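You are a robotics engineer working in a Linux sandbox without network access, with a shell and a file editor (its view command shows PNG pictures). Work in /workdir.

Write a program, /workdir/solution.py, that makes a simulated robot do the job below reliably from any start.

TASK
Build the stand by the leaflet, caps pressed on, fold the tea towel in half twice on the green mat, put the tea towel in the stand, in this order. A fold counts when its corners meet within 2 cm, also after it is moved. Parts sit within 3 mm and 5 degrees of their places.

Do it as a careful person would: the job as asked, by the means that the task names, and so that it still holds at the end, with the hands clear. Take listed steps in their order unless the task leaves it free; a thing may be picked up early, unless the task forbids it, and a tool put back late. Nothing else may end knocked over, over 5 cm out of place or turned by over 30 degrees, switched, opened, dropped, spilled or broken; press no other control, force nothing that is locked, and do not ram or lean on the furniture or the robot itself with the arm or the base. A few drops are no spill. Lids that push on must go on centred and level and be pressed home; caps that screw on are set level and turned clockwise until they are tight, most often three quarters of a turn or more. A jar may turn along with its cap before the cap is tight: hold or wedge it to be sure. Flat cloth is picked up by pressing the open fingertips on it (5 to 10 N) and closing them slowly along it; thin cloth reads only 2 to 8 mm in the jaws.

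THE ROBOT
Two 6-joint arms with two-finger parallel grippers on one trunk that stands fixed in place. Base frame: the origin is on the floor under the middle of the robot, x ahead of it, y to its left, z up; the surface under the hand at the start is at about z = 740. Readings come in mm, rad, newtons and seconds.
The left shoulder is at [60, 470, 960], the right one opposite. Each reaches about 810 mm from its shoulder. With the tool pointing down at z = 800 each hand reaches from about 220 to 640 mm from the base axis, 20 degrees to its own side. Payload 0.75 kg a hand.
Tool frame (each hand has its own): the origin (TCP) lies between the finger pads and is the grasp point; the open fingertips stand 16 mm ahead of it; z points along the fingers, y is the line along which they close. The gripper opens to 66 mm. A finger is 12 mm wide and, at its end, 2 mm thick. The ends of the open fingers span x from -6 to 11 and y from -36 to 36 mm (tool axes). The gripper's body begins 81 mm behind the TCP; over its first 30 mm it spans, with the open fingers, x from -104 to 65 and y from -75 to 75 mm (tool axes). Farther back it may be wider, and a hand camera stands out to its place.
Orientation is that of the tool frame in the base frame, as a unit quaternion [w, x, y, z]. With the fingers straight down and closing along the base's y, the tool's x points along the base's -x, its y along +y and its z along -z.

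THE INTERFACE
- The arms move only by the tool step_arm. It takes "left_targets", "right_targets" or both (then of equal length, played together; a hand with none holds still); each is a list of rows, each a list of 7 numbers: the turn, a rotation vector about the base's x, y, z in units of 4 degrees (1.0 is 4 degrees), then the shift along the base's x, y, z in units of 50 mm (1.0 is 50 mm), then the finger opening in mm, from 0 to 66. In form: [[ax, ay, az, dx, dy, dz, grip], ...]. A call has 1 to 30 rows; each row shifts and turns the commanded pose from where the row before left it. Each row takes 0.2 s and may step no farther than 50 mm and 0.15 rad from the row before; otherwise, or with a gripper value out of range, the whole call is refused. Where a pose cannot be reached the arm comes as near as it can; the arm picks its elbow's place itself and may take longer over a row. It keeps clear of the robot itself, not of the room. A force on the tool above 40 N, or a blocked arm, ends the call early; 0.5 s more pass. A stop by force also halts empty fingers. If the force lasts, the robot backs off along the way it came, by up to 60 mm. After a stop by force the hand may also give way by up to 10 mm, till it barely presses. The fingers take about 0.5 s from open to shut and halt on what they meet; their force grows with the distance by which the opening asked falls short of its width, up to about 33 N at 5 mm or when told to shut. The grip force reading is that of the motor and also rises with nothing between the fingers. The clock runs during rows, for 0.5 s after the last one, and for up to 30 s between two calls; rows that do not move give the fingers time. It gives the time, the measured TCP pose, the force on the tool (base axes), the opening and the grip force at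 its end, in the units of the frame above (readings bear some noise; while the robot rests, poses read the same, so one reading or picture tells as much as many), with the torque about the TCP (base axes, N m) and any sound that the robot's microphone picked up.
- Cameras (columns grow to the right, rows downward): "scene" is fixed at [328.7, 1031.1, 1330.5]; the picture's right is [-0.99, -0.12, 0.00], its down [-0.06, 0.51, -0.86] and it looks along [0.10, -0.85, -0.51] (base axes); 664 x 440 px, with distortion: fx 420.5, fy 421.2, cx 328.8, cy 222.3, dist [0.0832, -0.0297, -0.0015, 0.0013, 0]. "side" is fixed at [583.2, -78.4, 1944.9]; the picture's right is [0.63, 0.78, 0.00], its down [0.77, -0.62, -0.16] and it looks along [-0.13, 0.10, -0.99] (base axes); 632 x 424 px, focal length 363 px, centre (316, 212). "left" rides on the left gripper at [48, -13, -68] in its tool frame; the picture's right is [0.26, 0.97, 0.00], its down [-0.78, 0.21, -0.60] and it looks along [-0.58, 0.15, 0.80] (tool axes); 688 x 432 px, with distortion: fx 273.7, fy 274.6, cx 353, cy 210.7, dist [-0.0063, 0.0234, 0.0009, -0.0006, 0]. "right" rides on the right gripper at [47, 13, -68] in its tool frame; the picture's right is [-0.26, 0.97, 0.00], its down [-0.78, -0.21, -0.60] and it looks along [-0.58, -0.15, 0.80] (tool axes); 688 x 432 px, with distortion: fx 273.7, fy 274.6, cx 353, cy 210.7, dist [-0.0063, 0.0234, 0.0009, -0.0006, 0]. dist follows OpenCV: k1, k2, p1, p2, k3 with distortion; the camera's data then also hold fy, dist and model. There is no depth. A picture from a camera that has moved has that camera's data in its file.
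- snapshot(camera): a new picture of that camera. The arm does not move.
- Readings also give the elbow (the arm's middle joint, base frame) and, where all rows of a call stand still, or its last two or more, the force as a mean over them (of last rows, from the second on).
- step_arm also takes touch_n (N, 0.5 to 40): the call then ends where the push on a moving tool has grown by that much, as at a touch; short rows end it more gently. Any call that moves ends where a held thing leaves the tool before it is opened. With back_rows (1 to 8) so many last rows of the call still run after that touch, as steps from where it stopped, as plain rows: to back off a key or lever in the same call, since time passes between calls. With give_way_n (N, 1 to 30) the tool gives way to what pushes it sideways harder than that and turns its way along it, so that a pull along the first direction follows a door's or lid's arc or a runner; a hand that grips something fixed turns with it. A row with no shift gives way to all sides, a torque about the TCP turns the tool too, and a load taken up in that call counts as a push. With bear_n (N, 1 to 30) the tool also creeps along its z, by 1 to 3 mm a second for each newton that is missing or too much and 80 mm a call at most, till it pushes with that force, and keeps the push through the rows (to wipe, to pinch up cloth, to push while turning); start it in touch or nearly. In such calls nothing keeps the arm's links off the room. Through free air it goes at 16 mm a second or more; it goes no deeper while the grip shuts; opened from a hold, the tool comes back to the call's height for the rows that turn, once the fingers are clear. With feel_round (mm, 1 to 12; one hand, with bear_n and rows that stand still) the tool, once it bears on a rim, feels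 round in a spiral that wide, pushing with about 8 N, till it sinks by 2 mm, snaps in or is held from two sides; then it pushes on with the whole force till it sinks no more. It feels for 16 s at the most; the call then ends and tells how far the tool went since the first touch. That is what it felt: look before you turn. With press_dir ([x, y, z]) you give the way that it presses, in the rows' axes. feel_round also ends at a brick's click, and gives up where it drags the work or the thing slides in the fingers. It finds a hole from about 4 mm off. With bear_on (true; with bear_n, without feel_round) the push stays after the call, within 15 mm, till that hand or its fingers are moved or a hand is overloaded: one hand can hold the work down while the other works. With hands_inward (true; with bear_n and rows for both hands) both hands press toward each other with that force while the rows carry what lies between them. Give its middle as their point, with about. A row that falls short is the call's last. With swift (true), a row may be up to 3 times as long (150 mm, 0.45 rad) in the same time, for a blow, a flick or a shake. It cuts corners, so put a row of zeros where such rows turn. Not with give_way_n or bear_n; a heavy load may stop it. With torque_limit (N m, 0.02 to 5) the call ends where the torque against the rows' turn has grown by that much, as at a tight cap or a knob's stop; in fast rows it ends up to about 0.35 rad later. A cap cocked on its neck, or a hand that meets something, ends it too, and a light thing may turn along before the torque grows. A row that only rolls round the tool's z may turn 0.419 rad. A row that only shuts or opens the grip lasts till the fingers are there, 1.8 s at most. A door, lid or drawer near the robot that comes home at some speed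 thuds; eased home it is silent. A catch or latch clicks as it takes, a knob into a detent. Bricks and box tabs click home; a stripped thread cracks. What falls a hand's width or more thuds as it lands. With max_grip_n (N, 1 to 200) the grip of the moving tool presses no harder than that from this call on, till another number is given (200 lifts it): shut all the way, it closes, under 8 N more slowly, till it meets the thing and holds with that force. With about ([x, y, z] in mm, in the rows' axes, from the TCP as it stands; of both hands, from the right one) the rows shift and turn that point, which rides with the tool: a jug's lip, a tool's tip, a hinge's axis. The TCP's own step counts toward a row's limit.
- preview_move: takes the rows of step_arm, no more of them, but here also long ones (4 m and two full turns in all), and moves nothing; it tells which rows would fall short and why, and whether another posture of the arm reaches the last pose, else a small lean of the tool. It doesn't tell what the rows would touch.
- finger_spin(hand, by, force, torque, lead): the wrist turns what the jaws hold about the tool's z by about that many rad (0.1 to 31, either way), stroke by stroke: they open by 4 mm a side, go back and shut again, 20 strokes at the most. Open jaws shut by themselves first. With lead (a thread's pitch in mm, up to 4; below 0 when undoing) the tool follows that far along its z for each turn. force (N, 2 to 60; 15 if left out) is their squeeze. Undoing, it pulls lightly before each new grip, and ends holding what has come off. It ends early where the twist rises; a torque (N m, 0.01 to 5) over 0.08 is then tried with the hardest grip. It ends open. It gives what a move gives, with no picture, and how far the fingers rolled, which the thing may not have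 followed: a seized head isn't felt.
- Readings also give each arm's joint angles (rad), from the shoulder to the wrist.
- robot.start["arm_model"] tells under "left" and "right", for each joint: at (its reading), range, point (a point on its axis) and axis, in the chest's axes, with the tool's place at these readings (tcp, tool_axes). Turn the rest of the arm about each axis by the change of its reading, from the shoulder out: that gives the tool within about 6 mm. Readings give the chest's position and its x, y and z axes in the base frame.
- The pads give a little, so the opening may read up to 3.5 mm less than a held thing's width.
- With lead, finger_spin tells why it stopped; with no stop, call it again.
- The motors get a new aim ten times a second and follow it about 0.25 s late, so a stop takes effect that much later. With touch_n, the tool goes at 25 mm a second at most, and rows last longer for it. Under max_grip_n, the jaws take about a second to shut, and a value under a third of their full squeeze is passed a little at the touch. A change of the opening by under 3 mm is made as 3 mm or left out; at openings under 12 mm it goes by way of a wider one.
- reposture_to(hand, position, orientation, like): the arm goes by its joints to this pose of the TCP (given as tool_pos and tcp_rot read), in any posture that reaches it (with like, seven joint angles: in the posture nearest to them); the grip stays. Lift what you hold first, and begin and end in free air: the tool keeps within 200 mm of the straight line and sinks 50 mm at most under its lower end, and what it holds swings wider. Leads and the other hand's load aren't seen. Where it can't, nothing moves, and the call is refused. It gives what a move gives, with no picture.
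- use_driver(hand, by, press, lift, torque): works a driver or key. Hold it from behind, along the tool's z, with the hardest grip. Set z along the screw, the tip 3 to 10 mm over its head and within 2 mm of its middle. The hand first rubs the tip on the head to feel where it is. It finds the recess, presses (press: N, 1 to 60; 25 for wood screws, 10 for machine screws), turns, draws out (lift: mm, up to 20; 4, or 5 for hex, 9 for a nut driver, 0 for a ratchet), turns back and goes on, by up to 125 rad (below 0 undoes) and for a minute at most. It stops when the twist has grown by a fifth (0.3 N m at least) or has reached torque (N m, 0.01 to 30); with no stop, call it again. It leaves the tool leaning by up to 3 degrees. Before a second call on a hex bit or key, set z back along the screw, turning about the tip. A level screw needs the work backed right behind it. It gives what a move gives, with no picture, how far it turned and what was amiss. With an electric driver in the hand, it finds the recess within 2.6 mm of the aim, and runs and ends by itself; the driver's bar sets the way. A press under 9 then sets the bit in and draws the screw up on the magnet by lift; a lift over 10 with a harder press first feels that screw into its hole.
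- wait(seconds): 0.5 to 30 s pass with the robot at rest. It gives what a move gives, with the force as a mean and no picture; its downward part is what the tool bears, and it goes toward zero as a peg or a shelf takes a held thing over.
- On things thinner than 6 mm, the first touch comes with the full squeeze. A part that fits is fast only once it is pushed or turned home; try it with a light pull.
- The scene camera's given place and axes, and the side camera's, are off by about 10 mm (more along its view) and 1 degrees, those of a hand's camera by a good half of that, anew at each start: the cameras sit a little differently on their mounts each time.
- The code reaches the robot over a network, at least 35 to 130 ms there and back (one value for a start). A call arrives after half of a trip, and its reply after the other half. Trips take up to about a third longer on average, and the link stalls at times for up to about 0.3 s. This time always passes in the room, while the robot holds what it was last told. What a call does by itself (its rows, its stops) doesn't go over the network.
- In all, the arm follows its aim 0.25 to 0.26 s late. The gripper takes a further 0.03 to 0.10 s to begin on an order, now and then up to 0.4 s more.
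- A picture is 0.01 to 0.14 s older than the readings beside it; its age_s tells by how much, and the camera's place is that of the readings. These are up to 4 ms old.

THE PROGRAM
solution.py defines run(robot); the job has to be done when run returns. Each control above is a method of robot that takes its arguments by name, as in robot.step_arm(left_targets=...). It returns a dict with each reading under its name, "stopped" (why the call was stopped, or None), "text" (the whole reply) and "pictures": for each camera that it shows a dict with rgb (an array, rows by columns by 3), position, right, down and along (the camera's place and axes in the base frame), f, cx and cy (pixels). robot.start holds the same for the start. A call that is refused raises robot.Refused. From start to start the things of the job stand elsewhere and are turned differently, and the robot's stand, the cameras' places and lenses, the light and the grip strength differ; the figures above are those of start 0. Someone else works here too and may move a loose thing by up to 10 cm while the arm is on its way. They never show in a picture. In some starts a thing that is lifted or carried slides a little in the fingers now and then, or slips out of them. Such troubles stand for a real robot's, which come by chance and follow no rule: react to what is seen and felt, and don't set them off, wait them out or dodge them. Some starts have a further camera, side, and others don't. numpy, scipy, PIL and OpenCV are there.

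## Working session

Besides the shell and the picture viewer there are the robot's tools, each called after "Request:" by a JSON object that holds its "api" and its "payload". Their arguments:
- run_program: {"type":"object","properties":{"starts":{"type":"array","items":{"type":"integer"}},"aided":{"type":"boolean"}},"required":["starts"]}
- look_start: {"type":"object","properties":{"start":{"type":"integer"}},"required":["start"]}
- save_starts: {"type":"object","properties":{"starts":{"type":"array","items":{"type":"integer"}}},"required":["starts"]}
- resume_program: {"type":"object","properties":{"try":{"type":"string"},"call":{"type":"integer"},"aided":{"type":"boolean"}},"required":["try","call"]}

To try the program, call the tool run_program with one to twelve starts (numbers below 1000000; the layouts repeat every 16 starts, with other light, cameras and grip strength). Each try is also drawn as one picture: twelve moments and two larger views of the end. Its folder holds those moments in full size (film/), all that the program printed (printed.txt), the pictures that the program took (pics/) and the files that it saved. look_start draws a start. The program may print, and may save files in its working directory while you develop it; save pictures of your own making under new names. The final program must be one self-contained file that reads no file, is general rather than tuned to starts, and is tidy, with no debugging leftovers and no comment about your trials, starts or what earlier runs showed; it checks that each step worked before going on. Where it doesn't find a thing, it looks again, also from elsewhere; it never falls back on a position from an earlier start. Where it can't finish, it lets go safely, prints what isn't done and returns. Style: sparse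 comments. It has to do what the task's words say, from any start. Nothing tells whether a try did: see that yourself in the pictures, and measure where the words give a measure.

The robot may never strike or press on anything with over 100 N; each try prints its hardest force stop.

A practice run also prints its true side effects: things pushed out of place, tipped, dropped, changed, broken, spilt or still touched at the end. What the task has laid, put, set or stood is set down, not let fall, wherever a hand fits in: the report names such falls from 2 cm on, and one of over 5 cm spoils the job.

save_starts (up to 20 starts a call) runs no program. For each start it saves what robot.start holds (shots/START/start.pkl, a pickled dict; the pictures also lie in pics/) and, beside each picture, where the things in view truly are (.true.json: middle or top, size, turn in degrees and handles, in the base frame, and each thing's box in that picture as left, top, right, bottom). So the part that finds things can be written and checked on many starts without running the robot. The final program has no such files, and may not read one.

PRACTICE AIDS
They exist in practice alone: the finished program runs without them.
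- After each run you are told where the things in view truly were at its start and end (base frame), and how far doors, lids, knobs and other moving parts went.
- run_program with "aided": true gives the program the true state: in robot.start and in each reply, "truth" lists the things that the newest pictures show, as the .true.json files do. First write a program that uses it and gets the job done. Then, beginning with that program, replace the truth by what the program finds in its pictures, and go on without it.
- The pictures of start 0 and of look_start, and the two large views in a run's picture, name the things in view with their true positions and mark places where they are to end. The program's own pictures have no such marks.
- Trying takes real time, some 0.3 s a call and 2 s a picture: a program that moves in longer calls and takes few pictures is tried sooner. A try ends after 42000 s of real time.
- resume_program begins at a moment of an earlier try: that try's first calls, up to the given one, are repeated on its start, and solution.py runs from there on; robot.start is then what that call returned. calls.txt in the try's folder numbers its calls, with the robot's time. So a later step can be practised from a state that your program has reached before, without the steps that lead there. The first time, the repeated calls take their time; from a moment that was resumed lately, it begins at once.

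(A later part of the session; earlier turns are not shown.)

```bash
cd /workdir && cat src/f_hand.py; cat src/b_arm.py
```

```text
# ---------------------------------------------------------------- looking, taking and setting down

CAMERA_TURN = rad(14.5)
CLEAR = TABLE + 145


def leaned(arm, pose, pivot=None, margin=0.1):
    """The pose, leaned away from the shoulder about pivot just enough to be in reach."""
    pivot = pose[:3, 3] if pivot is None else pivot
    axis = toward(arm.natural_heading(pivot) - np.pi / 2)
    for angle in rad(np.arange(0, 60, 2.0)):
        option = frame(pivot, spin(axis * angle)) @ shifted(pose, -pivot)
        if arm.margin(option) > margin or arm.ik(option)[4] < JOINT_LOW[4] + margin:
            return option
    return pose


def view_pose(arm, target, heading, distance, slant=9.0, tilt=0.0):
    """The camera faces heading and sees target slant degrees below its picture's top, tilt degrees off the vertical."""
    pose = tool_pose(target, heading - arm.side * CAMERA_TURN)
    sight = rz(heading) @ ry(np.pi - rad(slant)) @ UP
    pose = shifted(pose, -distance * sight - pose[:3, :3] @ arm.mount[:3, 3])
    pose = frame(target, spin(toward(heading - np.pi / 2) * rad(tilt - slant))) @ shifted(pose, -target)
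    return leaned(arm, pose, target, 0.15)


def tip_pose(point, heading, pitch=0.0):
    """The tool with the lowest corner of its fingertips at point."""
    pose = tool_pose(point, heading, pitch)
    return shifted(pose, -pose[:3, :3] @ [8 * np.tanh(pitch * 8), 0, TIP])


def least_pitch(arm, point, heading, margin=0.12, most=40):
    for pitch in rad(np.arange(0, most + 1, 2.5)):
        if arm.margin(tip_pose(point, heading, pitch)) > margin:
            break
    return pitch


def handy(arm, point, heading):
    """heading or its opposite, whichever suits the wrist; it is biased toward the middle of the table."""
    best = arm.natural_heading(point) - 0.25 * arm.side
    return best + wrap(heading - best, np.pi)


class Hands(Rig):
    """Moves that serve every kind of part."""

    def travel(self, arm, *poses, height=CLEAR, opening=None):
        """Goes to the first pose over the given height, and on through the others."""
        start, end = arm.goal, poses[0]
        over = [leaned(arm, raised(pose, height - pose[2, 3]), margin=0.0) for pose in (start, end) if pose[2, 3] < height - 1]
        if opening is not None and start[2, 3] < height - 1:
            self.move(arm, over.pop(0))
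        arm.grip = arm.grip if opening is None else opening
        self.move(arm, *over, *poses)

    def rest(self, arm):
        self.travel(arm, tool_pose(arm.shoulder + [280, 0, 20], 0))

    def look(self, arm, target, heading, distance, slant=9.0, tilt=9.0, tag=''):
        self.travel(arm, view_pose(arm, target, heading, distance, slant, tilt), opening=OPEN if arm.grip else None)
        return self.shoot(arm, tag)

    def grasp(self, arm, pose, opening):
        """Comes down along the fingers and shuts them; returns the width held."""
        back = -pose[:3, 2]
        self.travel(arm, shifted(pose, 45 * back), shifted(pose, 22 * back), opening=opening)
        self.settle(arm, within=2.5, tries=2)
        self.lower(arm, pose)
        arm.taken = pose
        return self.jaws(arm, 0)

    def lower(self, arm, pose):
        """Comes down to pose, the last of the way by the readings."""
        self.move(arm, raised(pose, 5), speed=50)
        for _ in range(2):
            left = arm.pose[2, 3] - pose[2, 3]
            if left > 1.2:
                self.sink(arm, [raised(arm.goal, -min(left - 0.3, 7))], arm.aim - arm.reading_for(arm.goal), 4.0)

    def let_go(self, arm, by=14.0):
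        width = min(arm.opening + by, OPEN)
        if self.jaws(arm, width) < width - 4:
            self.jaws(arm, width, 3)
        arm.taken = None
        self.move(arm, leaned(arm, shifted(arm.goal, -30 * arm.goal[:3, 2]), margin=0.0), speed=100)

    def shove(self, arm, point, by):
        """Presses the open fingertips on a flat thing and slides it."""
        pose = leaned(arm, tip_pose(point, handy(arm, point, bearing(by))), point)
        self.travel(arm, raised(pose, 60), raised(pose, 20), opening=OPEN)
        self.move(arm, pose, speed=30)
        self.move_together({arm: [pose] * 3}, speed=0, push={arm: -6 * UP})
        self.move_together({arm: [shifted(pose, by)]}, speed=40, push={arm: -6 * UP})
        self.move(arm, raised(arm.pose, 60), speed=80)

    def free_hands(self):
        """Puts back what the hands hold and takes them out of the way."""
        for arm in sorted(self.arms, key=lambda arm: arm.taken is not None):
            if arm.taken is not None and self.jaws(arm, 0) > 4:
                self.travel(arm, raised(arm.taken, 20))
                self.lower(arm, arm.taken)
            elif arm.grip < 1 < arm.opening:
                self.lay_down(arm)
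            if arm.grip < 1:
                self.let_go(arm)
            self.rest(arm)

    def lay_down(self, arm):
        """Lowers held cloth until the fingertips are at the table or touch something, and opens wide."""
        with contextlib.suppress(Trouble):
            self.follow({arm: [leaned(arm, raised(arm.goal, TABLE + TIP + 10 - arm.goal[2, 3]))]}, 40, touch_n=12)
        self.let_go(arm, OPEN)

    def sink(self, arm, poses, bias, step):
        """Goes through poses in short rows, with the offset of the aim that home_in has found."""
        rows = []
        for a, b in zip([arm.goal] + poses, poses):
            count = int(norm((b - a)[:3, 3]) / step) + 1
            rows += [arm.reading_for(blend(a, b, (k + 1) / count)) + bias for k in range(count)]
        arm.goal = poses[-1]
        return self.send({arm: rows + rows[-1:]})

    def press(self, arm, forces, floor):
        """Pushes straight down with each force in turn, until the tool is down to floor or something snaps in."""
        bias, snaps = arm.aim - arm.reading_for(arm.goal), self.snaps
        for force in forces:
            arm.goal = frame(at_height(arm.goal[:3, 3], arm.pose[2, 3]), arm.goal[:3, :3])
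            if arm.goal[2, 3] < floor or self.snaps > snaps:
                break
            q = arm.reading_for(arm.goal)
            aim = q + bias + GIVE * arm.torques(q, -force * UP)
            stopped = self.send({arm: [(arm.aim + aim) / 2, aim, aim]})
            say('   press', force, (arm.pose - arm.goal)[:3, 3], deg(turn_of(arm.pose @ inverse(arm.goal))), arm.force)  #dev
            if stopped:
                break


# ---------------------------------------------------------------- arms

UPPER_ARM, FOREARM, HAND = np.array([59.6, 0.0, 300.0]), 300.0, 199.8
TIP = 16.0
OPEN = 66.0
SIDEWAYS = [0, 3, 5]
JOINT_LOW = np.array([-2.0, -1.6, 0.45, -2.6, 0.15, -2.9])
JOINT_HIGH = np.array([2.0, 1.17, 2.95, 2.6, 2.1, 2.9])
FRICTION, LOAD_FRICTION = rad([0.33, 0.1, 0.38, 0.15, 0.1, 0.2]), rad([0, 0.08, 0, 0, 0, 0])
SAG = rad([0.0, 0.13, 0.085, 0.0, 0.0, 0.0])
GIVE = rad([0.25, 0.25, 0.25, 0.8, 0.6, 0.8])


class Arm:
    """Kinematics, calibration and friction state of one arm."""

    def __init__(self, name, start):
        self.name = name
        self.side = 1 if name == 'left' else -1
        self.shoulder = np.array(start['arm_model'][name]['point'][1]) + start['chest position']
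        self.errors = np.zeros(16)
        self.tint = np.ones(3, np.float32)
        self.grip, self.taken = OPEN, None
        self.update(start)
        self.aim, self.steps = self.read.copy(), 0
        self.slack = np.zeros(6)
        self.goal = self.pose
        self.mount = inverse(self.fk(self.read)) @ camera_pose(start['pictures'][name])

    def update(self, reply):
        w, x, y, z = reply[self.name + '_tcp_rot']
        axes = Rotation.from_quat([x, y, z, w]).as_matrix()
        self.read = self.ik(frame(reply[self.name + '_tool_pos'], axes))
        self.opening = reply[self.name + '_grip_width']
        self.force = np.array(reply[self.name + '_contact_force'])

    def fk(self, q):
        upper = rz(q[0]) @ ry(q[1])
        fore = upper @ ry(q[2])
        axes = fore @ rz(q[3]) @ ry(q[4]) @ rz(q[5])
        return frame(self.shoulder + upper @ UPPER_ARM + FOREARM * fore[:, 2] + HAND * axes[:, 2], axes)

    def ik(self, pose):
        wrist = pose[:3, 3] - HAND * pose[:3, 2] - self.shoulder
        upper, crook = norm(UPPER_ARM), np.arctan2(UPPER_ARM[0], UPPER_ARM[2])
        bend = np.arccos(np.clip((wrist @ wrist - upper ** 2 - FOREARM ** 2) / (2 * upper * FOREARM), -1, 1))
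        waist = bearing(wrist)
        lift = (np.arctan2(norm(wrist[:2]), wrist[2]) - crook
                - np.arctan2(FOREARM * np.sin(bend), upper + FOREARM * np.cos(bend)))
        rest = (rz(waist) @ ry(lift + bend + crook)).T @ pose[:3, :3]
        return np.array([waist, lift, bend + crook, bearing(rest[:, 2]),
                         np.arccos(np.clip(rest[2, 2], -1, 1)), np.arctan2(rest[2, 1], -rest[2, 0])])

    def margin(self, pose):
        """How far the nearest joint is from its limit at this pose; below zero it is out of reach."""
        q = self.ik(pose)
        return min((q - JOINT_LOW).min(), (JOINT_HIGH - q).min())

    @staticmethod
    def load(q):
        """Rough gravity torque on each joint, N m."""
        fore = ry(q[1] + q[2])
        hand = fore @ rz(q[3]) @ ry(q[4])
        lever = np.cross(hand[:, 2], -0.7 * UP)
        elbow = lever[1] + 4.1 * fore[0, 2]
        shoulder = elbow + 0.024 * (ry(q[1]) @ UPPER_ARM)[0]
        return np.array([0.0, shoulder, elbow, lever @ fore[:, 2], lever @ hand[:, 1], 0.0])

    def offsets(self, q, errors=None):
        errors = self.errors if errors is None else errors
        flex = np.r_[0, errors[12:16], 0] * (self.load(q) - [0, 8, 4, 0, 0, 0])
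        return rad(errors[:6] + flex)

    def true_camera(self, q, errors=None):
        errors = self.errors if errors is None else errors
        mount = frame(self.mount[:3, 3] + errors[6:9], spin(rad(errors[9:12])) @ self.mount[:3, :3])
        return self.fk(q + self.offsets(q, errors)) @ mount

    @property
    def pose(self):
        return self.fk(self.read + self.offsets(self.read))

    def reading_for(self, pose):
        q = self.ik(pose)
        return q - self.offsets(q)

    def lag(self, q, slack):
        """How far the joints rest from their aim after moving in the directions slack (-1 to 1)."""
        load = self.load(q)
        return SAG * load - slack * (FRICTION + LOAD_FRICTION * np.abs(load))

    def torques(self, q, force):
        """The joint torques, in N m, with which the fingertips exert a force."""
        tip = apply(self.fk(q), TIP * UP)
        return np.array([(apply(self.fk(q + 1e-3 * joint), TIP * UP) - tip) @ force for joint in np.eye(6)])

    def natural_heading(self, point):
        return bearing(point - self.shoulder)


def camera_pose(picture):
    axes = np.array([picture['right'], picture['down'], picture['along']], float).T
    return frame(picture['position'], Rotation.from_matrix(axes).as_matrix())


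class Rig:
    """Moves the arms to true poses and takes pictures."""

    def __init__(self, robot):
        self.robot = robot
        self.left, self.right = Arm('left', robot.start), Arm('right', robot.start)
        self.arms = (self.left, self.right)
        self.snaps = 0
        self.clock = 0.0  #dev
        self.calls = 0  #dev
        self.truth = robot.start.get('truth')  #dev

    def note(self, reply):
        for arm in self.arms:
            arm.update(reply)
        self.snaps += bool(re.search(r'heard:.*snap', reply['text']))
        self.clock = reply['clock']  #dev
        self.calls += 1  #dev
        self.reply = reply  #dev
        for line in reply['text'].split('\n'):  #dev
            if 'sound' in line.lower() or 'heard' in line.lower(): say('   SOUND', self.calls, line)  #dev
        return reply

    def aim_at(self, arm, q):
        """Gives the arm an absolute aim: steps let its aim drift, and after a stop it is not known."""
        aim = arm.fk(q)
        x, y, z, w = Rotation.from_matrix(aim[:3, :3]).as_quat()
        with contextlib.suppress(self.robot.Refused):
            self.note(self.robot.reposture_to(hand=arm.name, position=aim[:3, 3].tolist(), orientation=[w, x, y, z]))
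            arm.aim, arm.steps = q, 0

    def resync(self, arm, pose):
        q = arm.reading_for(pose)
        arm.goal, arm.slack = pose, np.clip((q - arm.read) / rad(0.3), -1, 1)
        self.aim_at(arm, q - arm.lag(q, arm.slack))

    def send(self, aims, grips=None, **options):
        """Plays joint aims, {arm: [q, ...]}, ramping to any new grips; returns why it was stopped, if it was."""
        count, first = len(next(iter(aims.values()))), 0
        widths = {arm: np.linspace(arm.grip, (grips or {}).get(arm, arm.grip), count + 1)[1:] for arm in aims}
        while first < count:
            rows, part = {}, slice(first, first + 30)
            for arm, path in aims.items():
                poses = [arm.fk(q) for q in [arm.aim] + path[part]]
                rows[arm.name + '_targets'] = [
                    [*(deg(turn_of(b @ inverse(a))) / 4).tolist(), *((b - a)[:3, 3] / 50).tolist(), float(width)]
                    for a, b, width in zip(poses, poses[1:], widths[arm][part])]
                arm.aim, arm.grip, arm.steps = path[part][-1], widths[arm][part][-1], arm.steps + 1
            reply = self.note(self.robot.step_arm(**rows, **options))
            keep('step', self.calls, [(a.name, a.aim.copy(), a.read.copy(), a.force, np.array(reply[a.name + '_moment']), reply.get(a.name + '_mean force'), a.slack.copy()) for a in aims])  #dev
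            stopped = reply['stopped'] or ('out of reach' if 'out of reach' in reply['text'] else None)
            if stopped: say('   STOP', stopped, [l for l in reply['text'].split('\n') if 'reach' in l])  #dev
            slip = re.search(r'row (\d+).*left the tool', stopped or '')
            for arm in aims if stopped else ():
                arm.aim, arm.steps = arm.read, np.inf
            if slip and grips:
                # Cloth that shifts between moving jaws counts as lost.
                first += int(slip[1])
                for arm in aims:
                    arm.grip = widths[arm][first - 1]
                    self.aim_at(arm, aims[arm][first - 1])
            elif stopped:
                for arm in aims:
                    self.resync(arm, arm.pose)
                return stopped
            else:
                first += 30
        return None

    @staticmethod
    def eased(paths, speed):
        """The places on the paths, counted in poses, of rows that ease in and out."""
        spans = np.max([[max(norm((b - a)[:3, 3]), 270 * norm(turn_of(b @ inverse(a))), 1e-3)
                         for a, b in zip(path, path[1:])] for path in paths], axis=0)
        marks, steps = np.r_[0, np.cumsum(spans)], []
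        while sum(steps) < marks[-1]:
            steps.insert(0, min(0.2 * speed, 6.0 * 2 ** min(len(steps), 4)))
        if len(steps) > 3:
            steps = [steps[0] / 2] + steps
        return np.interp(np.cumsum(steps) / sum(steps) * marks[-1], marks, np.arange(len(marks)))

    def follow(self, paths, speed=180.0, pressing=False, push=None, **options):
        """Moves along {arm: [pose, ...]} together, at no speed a row to each pose.

        push is {arm: the force to exert, one for all poses or one for each}.
        """
        paths = {arm: [arm.goal] + path for arm, path in paths.items()}
        count = len(next(iter(paths.values())))
        places = self.eased(paths.values(), speed) if speed else range(1, count)
        aims, slacks = {}, {}
        for arm, path in paths.items():
            aims[arm] = []
            last, slack = arm.reading_for(path[0]), arm.slack
            for place in places:
                k = min(int(place), count - 2)
                pose = blend(path[k], path[k + 1], place - k)
                q = arm.reading_for(pose)
                if arm.margin(pose) < min(-0.06, arm.margin(path[0]) - 0.01) or abs(q[5] - last[5]) > 1:
                    raise Trouble(f'the {arm.name} arm cannot reach {pose[:3, 3].round()}')
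                torque = arm.torques(q, np.resize(push[arm], (count - 1, 3))[min(int(np.ceil(place)), count - 1) - 1]) if push else np.zeros(6)
                slack = np.clip(slack + (q - last) / rad(0.1), -1, 1)
                slack[1:3] = np.where(np.abs(torque) > 0.3, np.sign(torque), slack)[1:3]
                if pressing:
                    slack[1] = max(slack[1], 0.3)
                last = q
                aims[arm].append(q + GIVE * torque - arm.lag(q, slack))
            slacks[arm] = slack
        aims = self.within_limits(aims)
        for arm, path in paths.items():
            arm.goal, arm.slack = path[-1], slacks[arm]
        return self.send(aims, **options)

    @staticmethod
    def within_limits(aims):
        """Splits the rows that would step too far."""
        out = {arm: [] for arm in aims}
        for row in zip(*aims.values()):
            lasts = [out[arm][-1] if out[arm] else arm.aim for arm in aims]
            pairs = [(arm.fk(a), arm.fk(b)) for arm, a, b in zip(aims, lasts, row)]
            parts = int(max(max(norm((b - a)[:3, 3]) / 47, norm(turn_of(b @ inverse(a))) / 0.143) for a, b in pairs)) + 1
            for arm, a, b in zip(aims, lasts, row):
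                out[arm] += [a + (b - a) * (k + 1) / parts for k in range(parts)]
        return out

    def move(self, arm, *poses, speed=180.0):
        """A free move; a wide turn of the wrist goes the way that its joint allows."""
        if arm.steps > 10 and arm.goal[2, 3] > TABLE + 120:
            self.aim_at(arm, arm.aim)
        path = [arm.goal]
        for pose in poses:
            start, roll = path[-1], (arm.ik(path[-1])[5], arm.ik(pose)[5])
            if abs(roll[1] - roll[0]) > 1.5:
                for share in (0.25, 0.5, 0.75):
                    fingers = unit(start[:3, 2] + share * (pose[:3, 2] - start[:3, 2]))
                    axes = spin(np.cross(start[:3, 2], fingers)) @ start[:3, :3]
                    q = arm.ik(frame(blend(start, pose, share)[:3, 3], axes))
                    path.append(arm.fk(np.r_[q[:5], roll[0] + share * (roll[1] - roll[0])]))
            path.append(pose)
        self.move_together({arm: path[1:]}, speed)

    def move_together(self, paths, speed=180.0, **options):
        stopped = self.follow(paths, speed, **options)
        if stopped:
            raise Trouble(f'a move was stopped: {stopped}')

    def settle(self, *arms, within=1.0, tries=5):
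        """Works off what friction left of the way to the goal."""
        for _ in range(tries):
            aims = {}
            for arm in arms:
                miss = arm.goal @ inverse(arm.pose)
                if max(norm((arm.goal - arm.pose)[:3, 3]), 130 * norm(turn_of(miss))) < within:
                    continue
                q = arm.reading_for(arm.goal)
                due = np.abs(q - arm.read) > within * rad([0.055, 0.055, 0.08, 0.15, 0.15, 0.2])
                way = np.sign(q - arm.read)
                onward = due & (way * arm.slack > 0.99)
                arm.slack = np.where(due, way, arm.slack)
                aim = np.where(onward, arm.aim + q - arm.read, np.where(due, q - arm.lag(q, 0.85 * arm.slack), arm.aim))
                aims[arm] = [(arm.aim + aim) / 2, aim]
            if not aims or self.send(aims):
                break
            say('      settle', *[np.r_[(a.goal - a.pose)[:3, 3], deg(turn_of(a.goal @ inverse(a.pose)))] for a in aims])  #dev

    def home_in(self, arm, pose, within=0.35, tries=14):
        """Comes down onto pose again and again, each time with only the joints that are still off."""
        want = arm.reading_for(pose)
        out, radius = toward(want[0]), norm((pose[:3, 3] - arm.shoulder)[:2])
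        away = rad([0.6, -1.2, -1.3, 0.8, 2.5, 1.0])
        lag, back = arm.lag(want, -np.sign(away)), arm.lag(want, np.sign(away))
        moving, count, still = np.ones(6, bool), np.zeros(6), arm.aim
        for attempt in range(tries):
            rows = [want + away - back] * 2 + [want + share * away - lag for share in (0.5, 0.15, 0)]
            if self.send({arm: [np.where(moving, row, still) for row in rows]}):
                raise Trouble('the hand was stopped above the stand')
            count += moving
            lag += moving * (arm.read - arm.aim - lag) / np.minimum(count, 3)
            still = arm.aim.copy()
            still[SIDEWAYS] = (arm.read - (lag + back) / 2)[SIDEWAYS]
            miss, turn = apply(pose, TIP * UP) - apply(arm.pose, TIP * UP), turn_of(pose @ inverse(arm.pose))[2]
            allowed = within * (1 + 0.08 * attempt)
            swing = miss @ np.cross(UP, out)
            moving[0] = abs(swing) > allowed
            moving[[1, 2, 4]] = abs(miss @ out) > 1.3 * allowed or abs(miss[2]) > 2
            want[0] = arm.read[0] + moving[0] * swing / radius
            twist = turn - (want[0] - arm.read[0])
            moving[3], moving[5] = False, 130 * abs(twist) > allowed
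            want[5] = arm.read[5] - twist
            say('      home', np.array([miss @ out, swing, miss[2], deg(turn)]), moving.astype(int))  #dev
            if not moving.any():
                break
        arm.goal, arm.slack = arm.pose, -np.sign(away)
        arm.slack[SIDEWAYS] = 0
        return still - arm.read

    def jaws(self, arm, opening, rows=1, **options):
        arm.grip = opening
        self.send({arm: [arm.aim] * rows}, **options)
        return arm.opening

    def shoot(self, arm, tag=''):
        reply = self.robot.snapshot(camera=arm.name)
        picture = reply['pictures'][arm.name]
        self.truth = reply.get('truth')  #dev
        shot = Shot(picture, arm)
        say('   shot', self.calls + 1, arm.name, tag, 't', self.clock, arm.pose[:3, 3])  #dev
        self.calls += 1  #dev
        keep('shot', self.calls, tag, arm.name, {**picture, 'rgb': packed(picture['rgb']), 'tint': arm.tint}, arm.errors.copy(), arm.mount, arm.opening, self.truth)  #dev
        return shot
```

```bash
cd /workdir/dev && cat t126.py | head -30; python3 t126.py 156_start306 2>&1 | cut -c1-220 | head -50; cat t130.py
```

```text
from lib import *
r=sys.argv[1]; last={}
for s in shots(r):
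    T=[(t['name'][:5],tuple(int(v) for v in t['centre']),t['yaw']) for t in (s.truth or []) if 'centre' in t and 'slat' in t['name'] and 'board' not in t['name']]
    for t in T:
        k=(t[0],t[1][0]//8,t[1][1]//8,t[1][2]//3)
        if k not in last and t[1][2]<800: last[k]=1; print(s.n,s.tag,t)
4 cal ('long ', (317, 219, 754), 80.0)
4 cal ('long ', (376, 346, 754), -91.0)
4 cal ('long ', (419, 346, 754), -91.0)
4 cal ('long ', (461, 345, 754), -91.0)
4 cal ('short', (505, 384, 754), -91.0)
4 cal ('short', (548, 384, 754), -91.0)
4 cal ('short', (628, 419, 754), -96.0)
4 cal ('short', (716, 313, 745), 92.0)
214 bar ('long ', (328, -21, 745), -89.0)
220 ref ('long ', (325, -21, 746), -89.0)
290 stand ('long ', (498, -554, 795), 178.0)
435 stand ('long ', (495, -557, 794), 175.0)
498 bar ('long ', (334, -14, 771), 70.0)
498 bar ('long ', (335, -14, 760), -110.0)
523 stand ('long ', (317, -6, 768), 60.0)
from lib import *
r=sys.argv[1]; N=list(map(int,sys.argv[2:]))
S=[shot_of(e) for e in raw_records(r) if e[0]=='shot' and N[0]<=e[1]<=N[1]]
for s in S[:6]: print(s.n,s.tag,s.arm.name)
grid([s.rgb for s in S][:6],cols=2,labels=[s.n for s in S],scale=0.9)
```

```bash
cd /workdir/dev && python3 t130.py 156_start306 270 294
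```

```text
275 hover right
278 engaged right
281 engaged right
290 stand right
292 stand right
```

View /workdir/view/a.png

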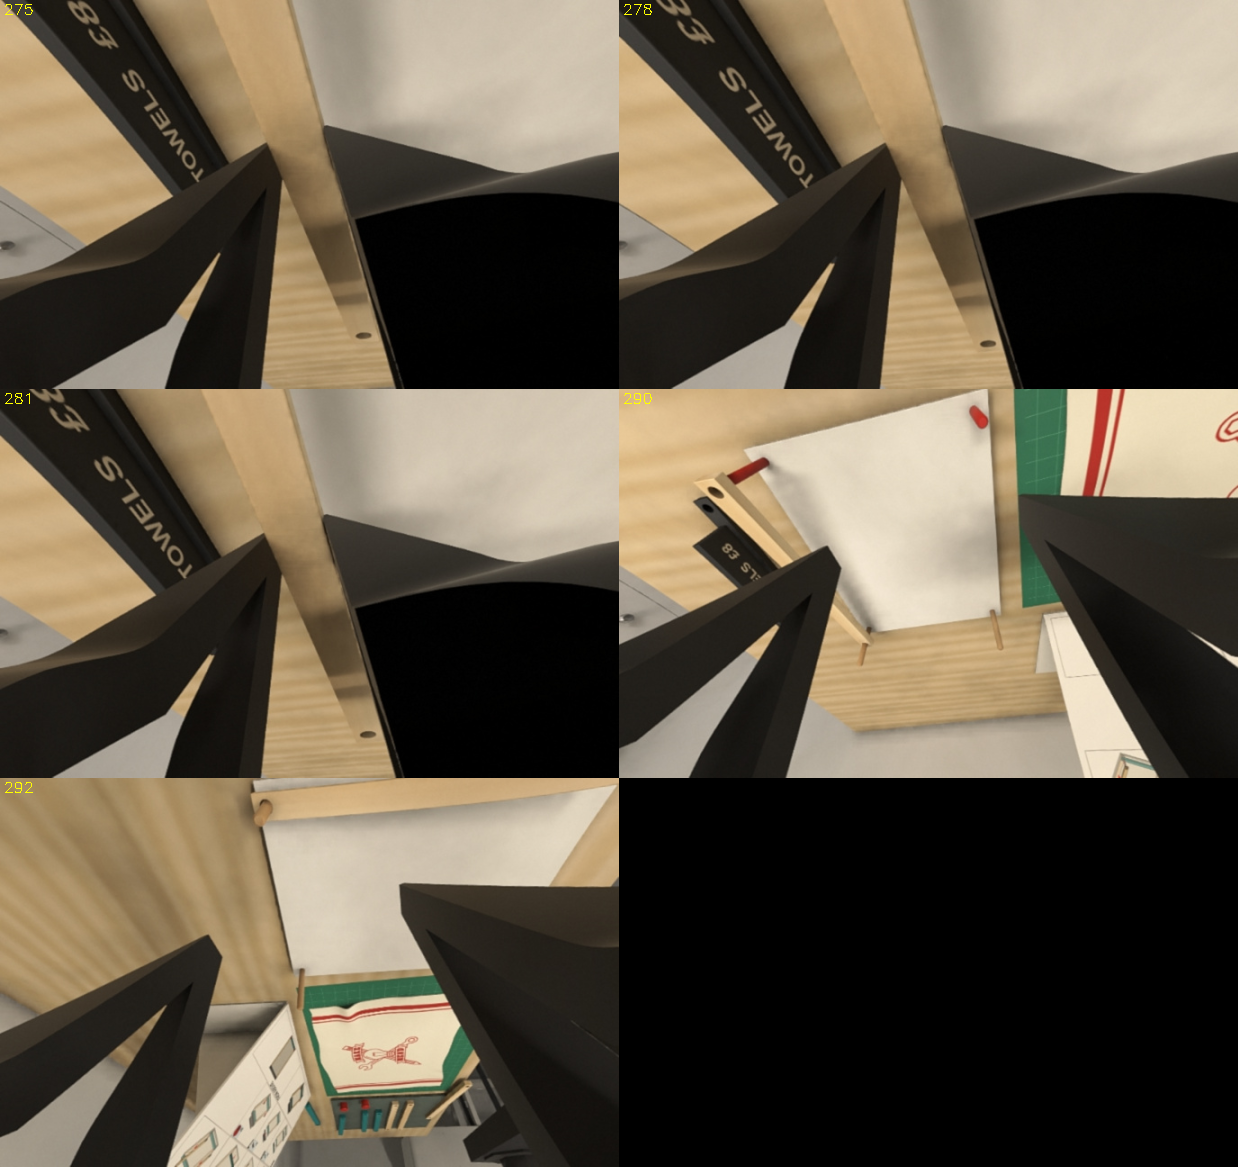

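```bash
cd /workdir/dev && cat > t140.py <<'E'
import re,glob,sys,numpy as np
rows=[]
for f in sorted(glob.glob('../runs/*/log.txt')):
    run=f.split('/')[2]
    if int(run.split('_')[0])<133: continue
    L=open(f,errors='ignore').read().split('\n')
    pecks=[]
    for i,l in enumerate(L):
        if l.startswith('HELD'): pecks=[]
        if l.startswith('PECK'):
            m=re.match(r'PECK (\w+) \w+ (\d+) \[(.*?)\] (\S+) \[(.*?)\] \[(.*?)\] \[(.*?)\]',l)
            pecks.append((m[1],np.array(m[3].split(),float),float(m[4]),np.array(m[7].split(),float)))
        if l.startswith('SEAT') and pecks:
            m=re.match(r'SEAT \[(.*?)\] \[(.*?)\] \[(.*?)\]',l)
            b=next((x for x in L[i:i+12] if x.startswith('BUILT')),None)
            pressed=sum(x.startswith('   press') for x in L[i-2:i])
            rows.append((run,pecks[-1],np.array(m[1].split(),float),np.array(m[2].split(),float),np.array(m[3].split(),float),b,pressed))
print(len(rows))
for kind in ('long','short','price'):
    R=[r for r in rows if r[1][0]==kind]
    q=lambda v:np.percentile(v,[0,1,5,50,95,99,100]).round(1)
    print(kind,len(R),'maxh',q([r[1][1].max() for r in R]),'Fz',q([r[1][3][2] for r in R]),'seat',q([r[2].mean() for r in R]),'pressed',np.mean([r[6]>0 for r in R]).round(2))
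    for r in R:
        bad=r[5] is None or float(r[5].split()[3])<0.4 and kind!='price'
        if bad or r[1][1].max()>-2 or r[2].mean()>3.5 or r[1][3][2]>13: print('  ',r[0],r[1][1],r[1][2],r[1][3][2],'seat',r[2],r[3][2],r[4],r[5],r[6])
E
python3 t140.py | cut -c1-200; grep -n "def pivot_in_hand" -A32 ../src/*.py | cut -d- -f3- | head -50
```

```text
1111
long 505 maxh [-11.8 -10.2  -9.   -6.3  -3.8  -2.2  13.3] Fz [-0.8 -0.5 -0.1  0.9  1.8  2.5 22.2] seat [-2.2 -1.6 -0.9  0.2  1.7  3.6 59. ] pressed 0.03
   133_start183 [ -6.01 -15.38] -0.51 2.1 seat [3.57 3.69] 11.3 [0.18 0.09 3.63] BUILT 5 1.0 0.72 call 625 2
   138_start216 [-15.21  -6.43] -0.8 3.2 seat [11.4   7.19] 9.9 [-5.4  -1.39  9.29] None 2
   138_start216 [ 12.48 -36.45] 8.56 18.3 seat [59.58 58.33] -0.1 [-1.17 -2.27 58.96] None 0
   138_start216 [-33.64  13.29] 8.24 22.2 seat [57.24 59.47] -1.4 [ 1.26 -2.31 58.36] None 0
   148_start287 [ -4.39 -20.23] 0.33 0.0 seat [18.15 21.01] 10.7 [ 2.99  3.43 19.58] None 2
   156_start306 [-4.2  -0.61] -2.61 16.4 seat [3.11 6.56] 9.6 [ 4.1  -1.9   4.84] BUILT 1 0.5 0.13 call 292 True 2
   156_start317 [ -5.88 -13.19] -1.19 0.7 seat [3.54 3.68] 12.1 [-0.42  0.37  3.61] BUILT 6 1.0 0.85 call 480 True 2
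short 488 maxh [-12.3 -10.2  -8.6  -6.4  -4.1  -2.7  -2.1] Fz [-0.6 -0.3  0.   1.   2.1  2.8  5.1] seat [-2.  -1.6 -1.1 -0.1  1.5  2.3  4.2] pressed 0.02
   156_start317 [-4.81 -8.47] 1.23 1.8 seat [3.99 4.36] 12.2 [-0.59 -0.47  4.18] BUILT 7 1.0 0.81 call 530 True 2
price 118 maxh [-12.5 -11.7 -10.5  -7.8  -5.8  -5.1  -4.6] Fz [-1.6 -1.6 -0.9  0.6  1.6  2.3  5.3] seat [-3.8 -3.2 -2.1  0.4  4.9  8.7 17. ] pressed 0.2
   133_start176 [-10.03 -11.14] 0.0 -0.8 seat [4.26 3.82] 15.4 [ 1.59 -0.6   4.04] None 2
   139_start225 [ -8.02 -10.39] 0.0 0.7 seat [10.41  7.72] 17.8 [-1.89  0.84  9.07] None 2
   143_start255 [ -9.47 -11.32] 0.0 0.4 seat [5.72 4.1 ] 13.1 [-1.46 -1.37  4.91] BUILT 9 0.99 0.69 call 760 True 2
   144_start258 [-6.26 -4.61] 0.0 5.3 seat [16.63 17.42] 15.6 [-0.91 -3.01 17.02] None 2
   144_start268 [-8.86 -8.21] 0.0 0.4 seat [5.   4.98] 14.6 [-0.71 -0.33  4.99] BUILT 9 0.97 0.66 call 646 True 2
   148_start284 [-8.83 -7.04] 0.0 0.7 seat [5.24 6.25] 14.2 [ 0.27 -0.23  5.74] None 2
   148_start284 [-8.25 -8.25] 0.0 0.6 seat [4.55 4.45] 15.5 [-0.1 -0.2  4.5] BUILT 9 0.94 0.55 call 743 True 2
   149_start299 [-7.73 -8.37] 0.0 -0.4 seat [3.73 3.58] 14.8 [-0.32 -0.93  3.65] BUILT 9 1.0 0.61 call 807 True 2
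   149_start302 [-7.25 -7.24] 0.0 1.4 seat [6.9  6.44] 14.6 [ 1.19 -1.21  6.67] None 2
   149_start305 [-8.23 -9.06] 0.0 0.8 seat [7.62 6.49] 15.5 [-1.48  0.24  7.05] None 2
../src/e_find.py:228:def pivot_in_hand(before, shot, bar, held):
    """How far a held slat has turned between the pads since the picture before: roughly, and finely if its hole is seen."""
    if bar is BOARD:
        return 0.0, 0.0
    rough = pivot_by_edges(shot, bar, held) - pivot_by_edges(before, bar, held)
    fine = pivot_by_hole(shot, bar, held, rough) - pivot_by_hole(before, bar, held, 0)
    say('      pivot', float(deg(rough)), float(deg(fine)))  #dev
    return rough, fine


def find_stand(shots, mat, blocks, low, high):
    """The rough pose of the stand with these blocks on it, and whether its red dowels are where that puts them."""
    chart, level, shape = Chart(low, high, 3.0), min(SLAT_HEIGHT * (len(blocks) // 2), SLATS_TOP), stand_shape(blocks)
    colours = chart.colours(shots, BASE + level / 2)
    merits = 1.0 * np.isin(colours, (PALE, TEAL)) - np.isin(colours, (WOOD, GREEN, RED))
    merits = np.where(on_mat(chart, mat, 25), -1, merits)
    pose = raised(best_rectangle(chart, merits, 143, 91 if level else 113, 20, 2.0)[0], BASE)
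    guesses = [search(shape, pose @ frame([x, y, 0]), shots, np.array([10, 14, 0, 0, 0, 3]), 20000)
               for x, y in ((0, 0), (-18, 0), (18, 0), (0, -18), (0, 18))[:5 if blocks else 1]]
    pose, _ = max((fit(shape, guess, shots, np.array([3, 3, 2, 0.2, 0.2, 1])) for guess in guesses), key=lambda option: option[1])
    shafts = [[-DOWEL_X, y, z] for y in (-DOWEL_Y, DOWEL_Y) for z in np.arange(level + 3, RED_TOP, 3)]
    pose = max((pose, pose @ HALF_TURN), key=lambda option: share_of(RED, apply(option, shafts), shots))
    return pose, share_of(RED, apply(pose, shafts), shots)


def solid_red(red, scale):
    """The parts of a red mask, at scale pixels to the mm, that are as broad as a cap; printed lines are not."""
    _, labels, stats, _ = cv2.connectedComponentsWithStats((~red).astype(np.uint8), connectivity=4)
    filled = (red | (stats[labels, cv2.CC_STAT_AREA] < 80 * scale ** 2)).astype(np.uint8)
    size = int(8 * scale) * 2 + 1
    core = cv2.morphologyEx(filled, cv2.MORPH_OPEN, cv2.getStructuringElement(cv2.MORPH_ELLIPSE, (size, size)))
    return filled & cv2.dilate(core, np.ones((int(scale) * 2 + 1,) * 2))
```

```bash
cd /workdir && grep -a -n -E "SLATS|TAKE|HELD|PECK|SEAT|BUILT|TROUBLE|STOP|SLID|CHECKPOINT|BAR" runs/156_start313/log.txt | cut -c1-170 | sed -n 6,50p; cd dev; python3 t126.py 156_start313 | cut -c1-100 | head -30
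```

```text
67:SLATS s(594,416,750)0.96 s(509,421,749)0.95 s(751,356,741)0.93 s(637,413,749)0.90 l(421,386,749)0.77 l(378,388,750)0.76 l(463,383,750)0.76 l(318,395,739)0.51 [547.28 3
69:BAR long slat [378.09 388.93 749.76] -93.39 0.99 2
70:TAKE left long slat 17.1 [ 1.29  1.98 18.36] [-0.  0.]
72:BAR long slat [322.32  -2.36 740.68] 89.92 0.99 1
73:TAKE right long slat 17.1 [-1.1  -2.08 19.94] [-0.  0.]
75:HELD [-1.1   0.57 19.9 ] 0.07 [ 0.37 -0.  ] 0.98118544
76:TROUBLE 161 the right arm cannot reach [427.  -2. 882.] | add fetch_and_mount mount lift_inward move move_together follow
81:BUILT 0 0.0 0.14 call 175 False
95:SLATS s(509,421,749)0.95 l(421,386,749)0.94 s(594,416,750)0.94 l(464,383,749)0.92 s(637,413,750)0.91 s(751,356,741)0.90 l(319,-3,738)0.67 l(318,394,740)0.53 [547.16 35
98:BAR tipped long slat [425.02 218.2  745.  ] -3.17 0.0 1
101:BAR tipped long slat [425.02 218.2  745.  ] -3.17 0.0 1
104:BAR tipped long slat [425.02 218.2  745.  ] -3.17 0.0 1
107:BAR tipped long slat [425.02 218.2  745.  ] -3.17 0.0 1
110:BAR tipped long slat [237.42 -73.61 779.51] -90.63 0.38 1
113:BAR tipped long slat [237.42 -73.61 779.51] -90.63 0.38 1
116:BAR tipped long slat [237.42 -73.61 779.51] -90.63 0.38 1
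119:BAR tipped long slat [237.42 -73.61 779.51] -90.63 0.38 1
122:BAR tipped long slat [299.86  46.37 745.  ] -89.77 0.0 1
125:BAR tipped long slat [297.09  25.27 778.38] -87.14 0.08 1
128:BAR tipped long slat [297.09  25.27 778.38] -87.14 0.08 1
131:BAR tipped long slat [297.09  25.27 778.38] -87.14 0.08 1
134:BAR tipped long slat [437.37 520.61 788.45] 89.07 0.04 1
137:BAR tipped long slat [437.37 520.61 788.45] 89.07 0.04 1
140:BAR tipped long slat [437.37 520.61 788.45] 89.07 0.04 1
143:BAR tipped long slat [437.37 520.61 788.45] 89.07 0.04 1
146:BAR tipped long slat [652.86  97.55 768.93] 92.69 0.05 1
149:BAR tipped long slat [652.86  97.55 768.93] 92.69 0.05 1
152:BAR tipped long slat [652.86  97.55 768.93] 92.69 0.05 1
155:BAR tipped long slat [677.47 117.36 736.85] 94.81 0.05 1
157:BAR long slat [421.43 386.66 749.57] -93.28 0.0 0
159:BAR long slat [420.96 386.69 749.53] 86.58 0.98 1
160:   STOP stopped in row 3 (left hand): the force on the tool passed its limit at 46 N (the readings are from after the stop); the commanded pose is now the measured on
161:TAKE left long slat 0.0 [ 3.17 -0.94 28.07] [-0.  0.]
162:TROUBLE 267 the left hand missed a long slat | add fetch_and_mount pass_slat hand_over take
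167:BUILT 0 0.0 0.23 call 274 False
181:SLATS s(509,421,750)0.96 s(594,416,750)0.95 l(410,414,751)0.95 s(637,413,750)0.91 s(750,356,742)0.91 l(320,-3,738)0.68 l(317,374,739)0.41 [547.48 350.45 757.   639.47
184:BAR tipped long slat [244.91 144.82 772.17] -90.75 0.22 1
187:BAR tipped long slat [244.91 144.82 772.17] -90.75 0.22 1
190:BAR tipped long slat [244.91 144.82 772.17] -90.75 0.22 1
193:BAR tipped long slat [244.91 144.82 772.17] -90.75 0.22 1
196:BAR tipped long slat [ 492.51 -165.15  745.  ] 0.67 0.0 1
199:BAR tipped long slat [ 492.51 -165.15  745.  ] 0.67 0.0 1
202:BAR tipped long slat [ 492.51 -165.15  745.  ] 0.67 0.0 1
205:BAR tipped long slat [ 492.51 -165.15  745.  ] 0.67 0.0 1
208:BAR tipped long slat [ 661.41 -116.31  745.  ] -93.88 0.0 1
4 cal ('long ', (338, 394, 754), -93.0)
4 cal ('long ', (381, 392, 754), -93.0)
4 cal ('long ', (423, 390, 754), -93.0)
4 cal ('long ', (466, 388, 754), -93.0)
4 cal ('short', (511, 426, 754), -93.0)
4 cal ('short', (754, 363, 745), 103.0)
4 cal ('short', (596, 421, 754), -93.0)
4 cal ('short', (639, 419, 754), -93.0)
155 bar ('long ', (328, 0, 745), -89.0)
161 ref ('long ', (326, 0, 746), -89.0)
272 stand ('long ', (413, 419, 754), -93.0)
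```

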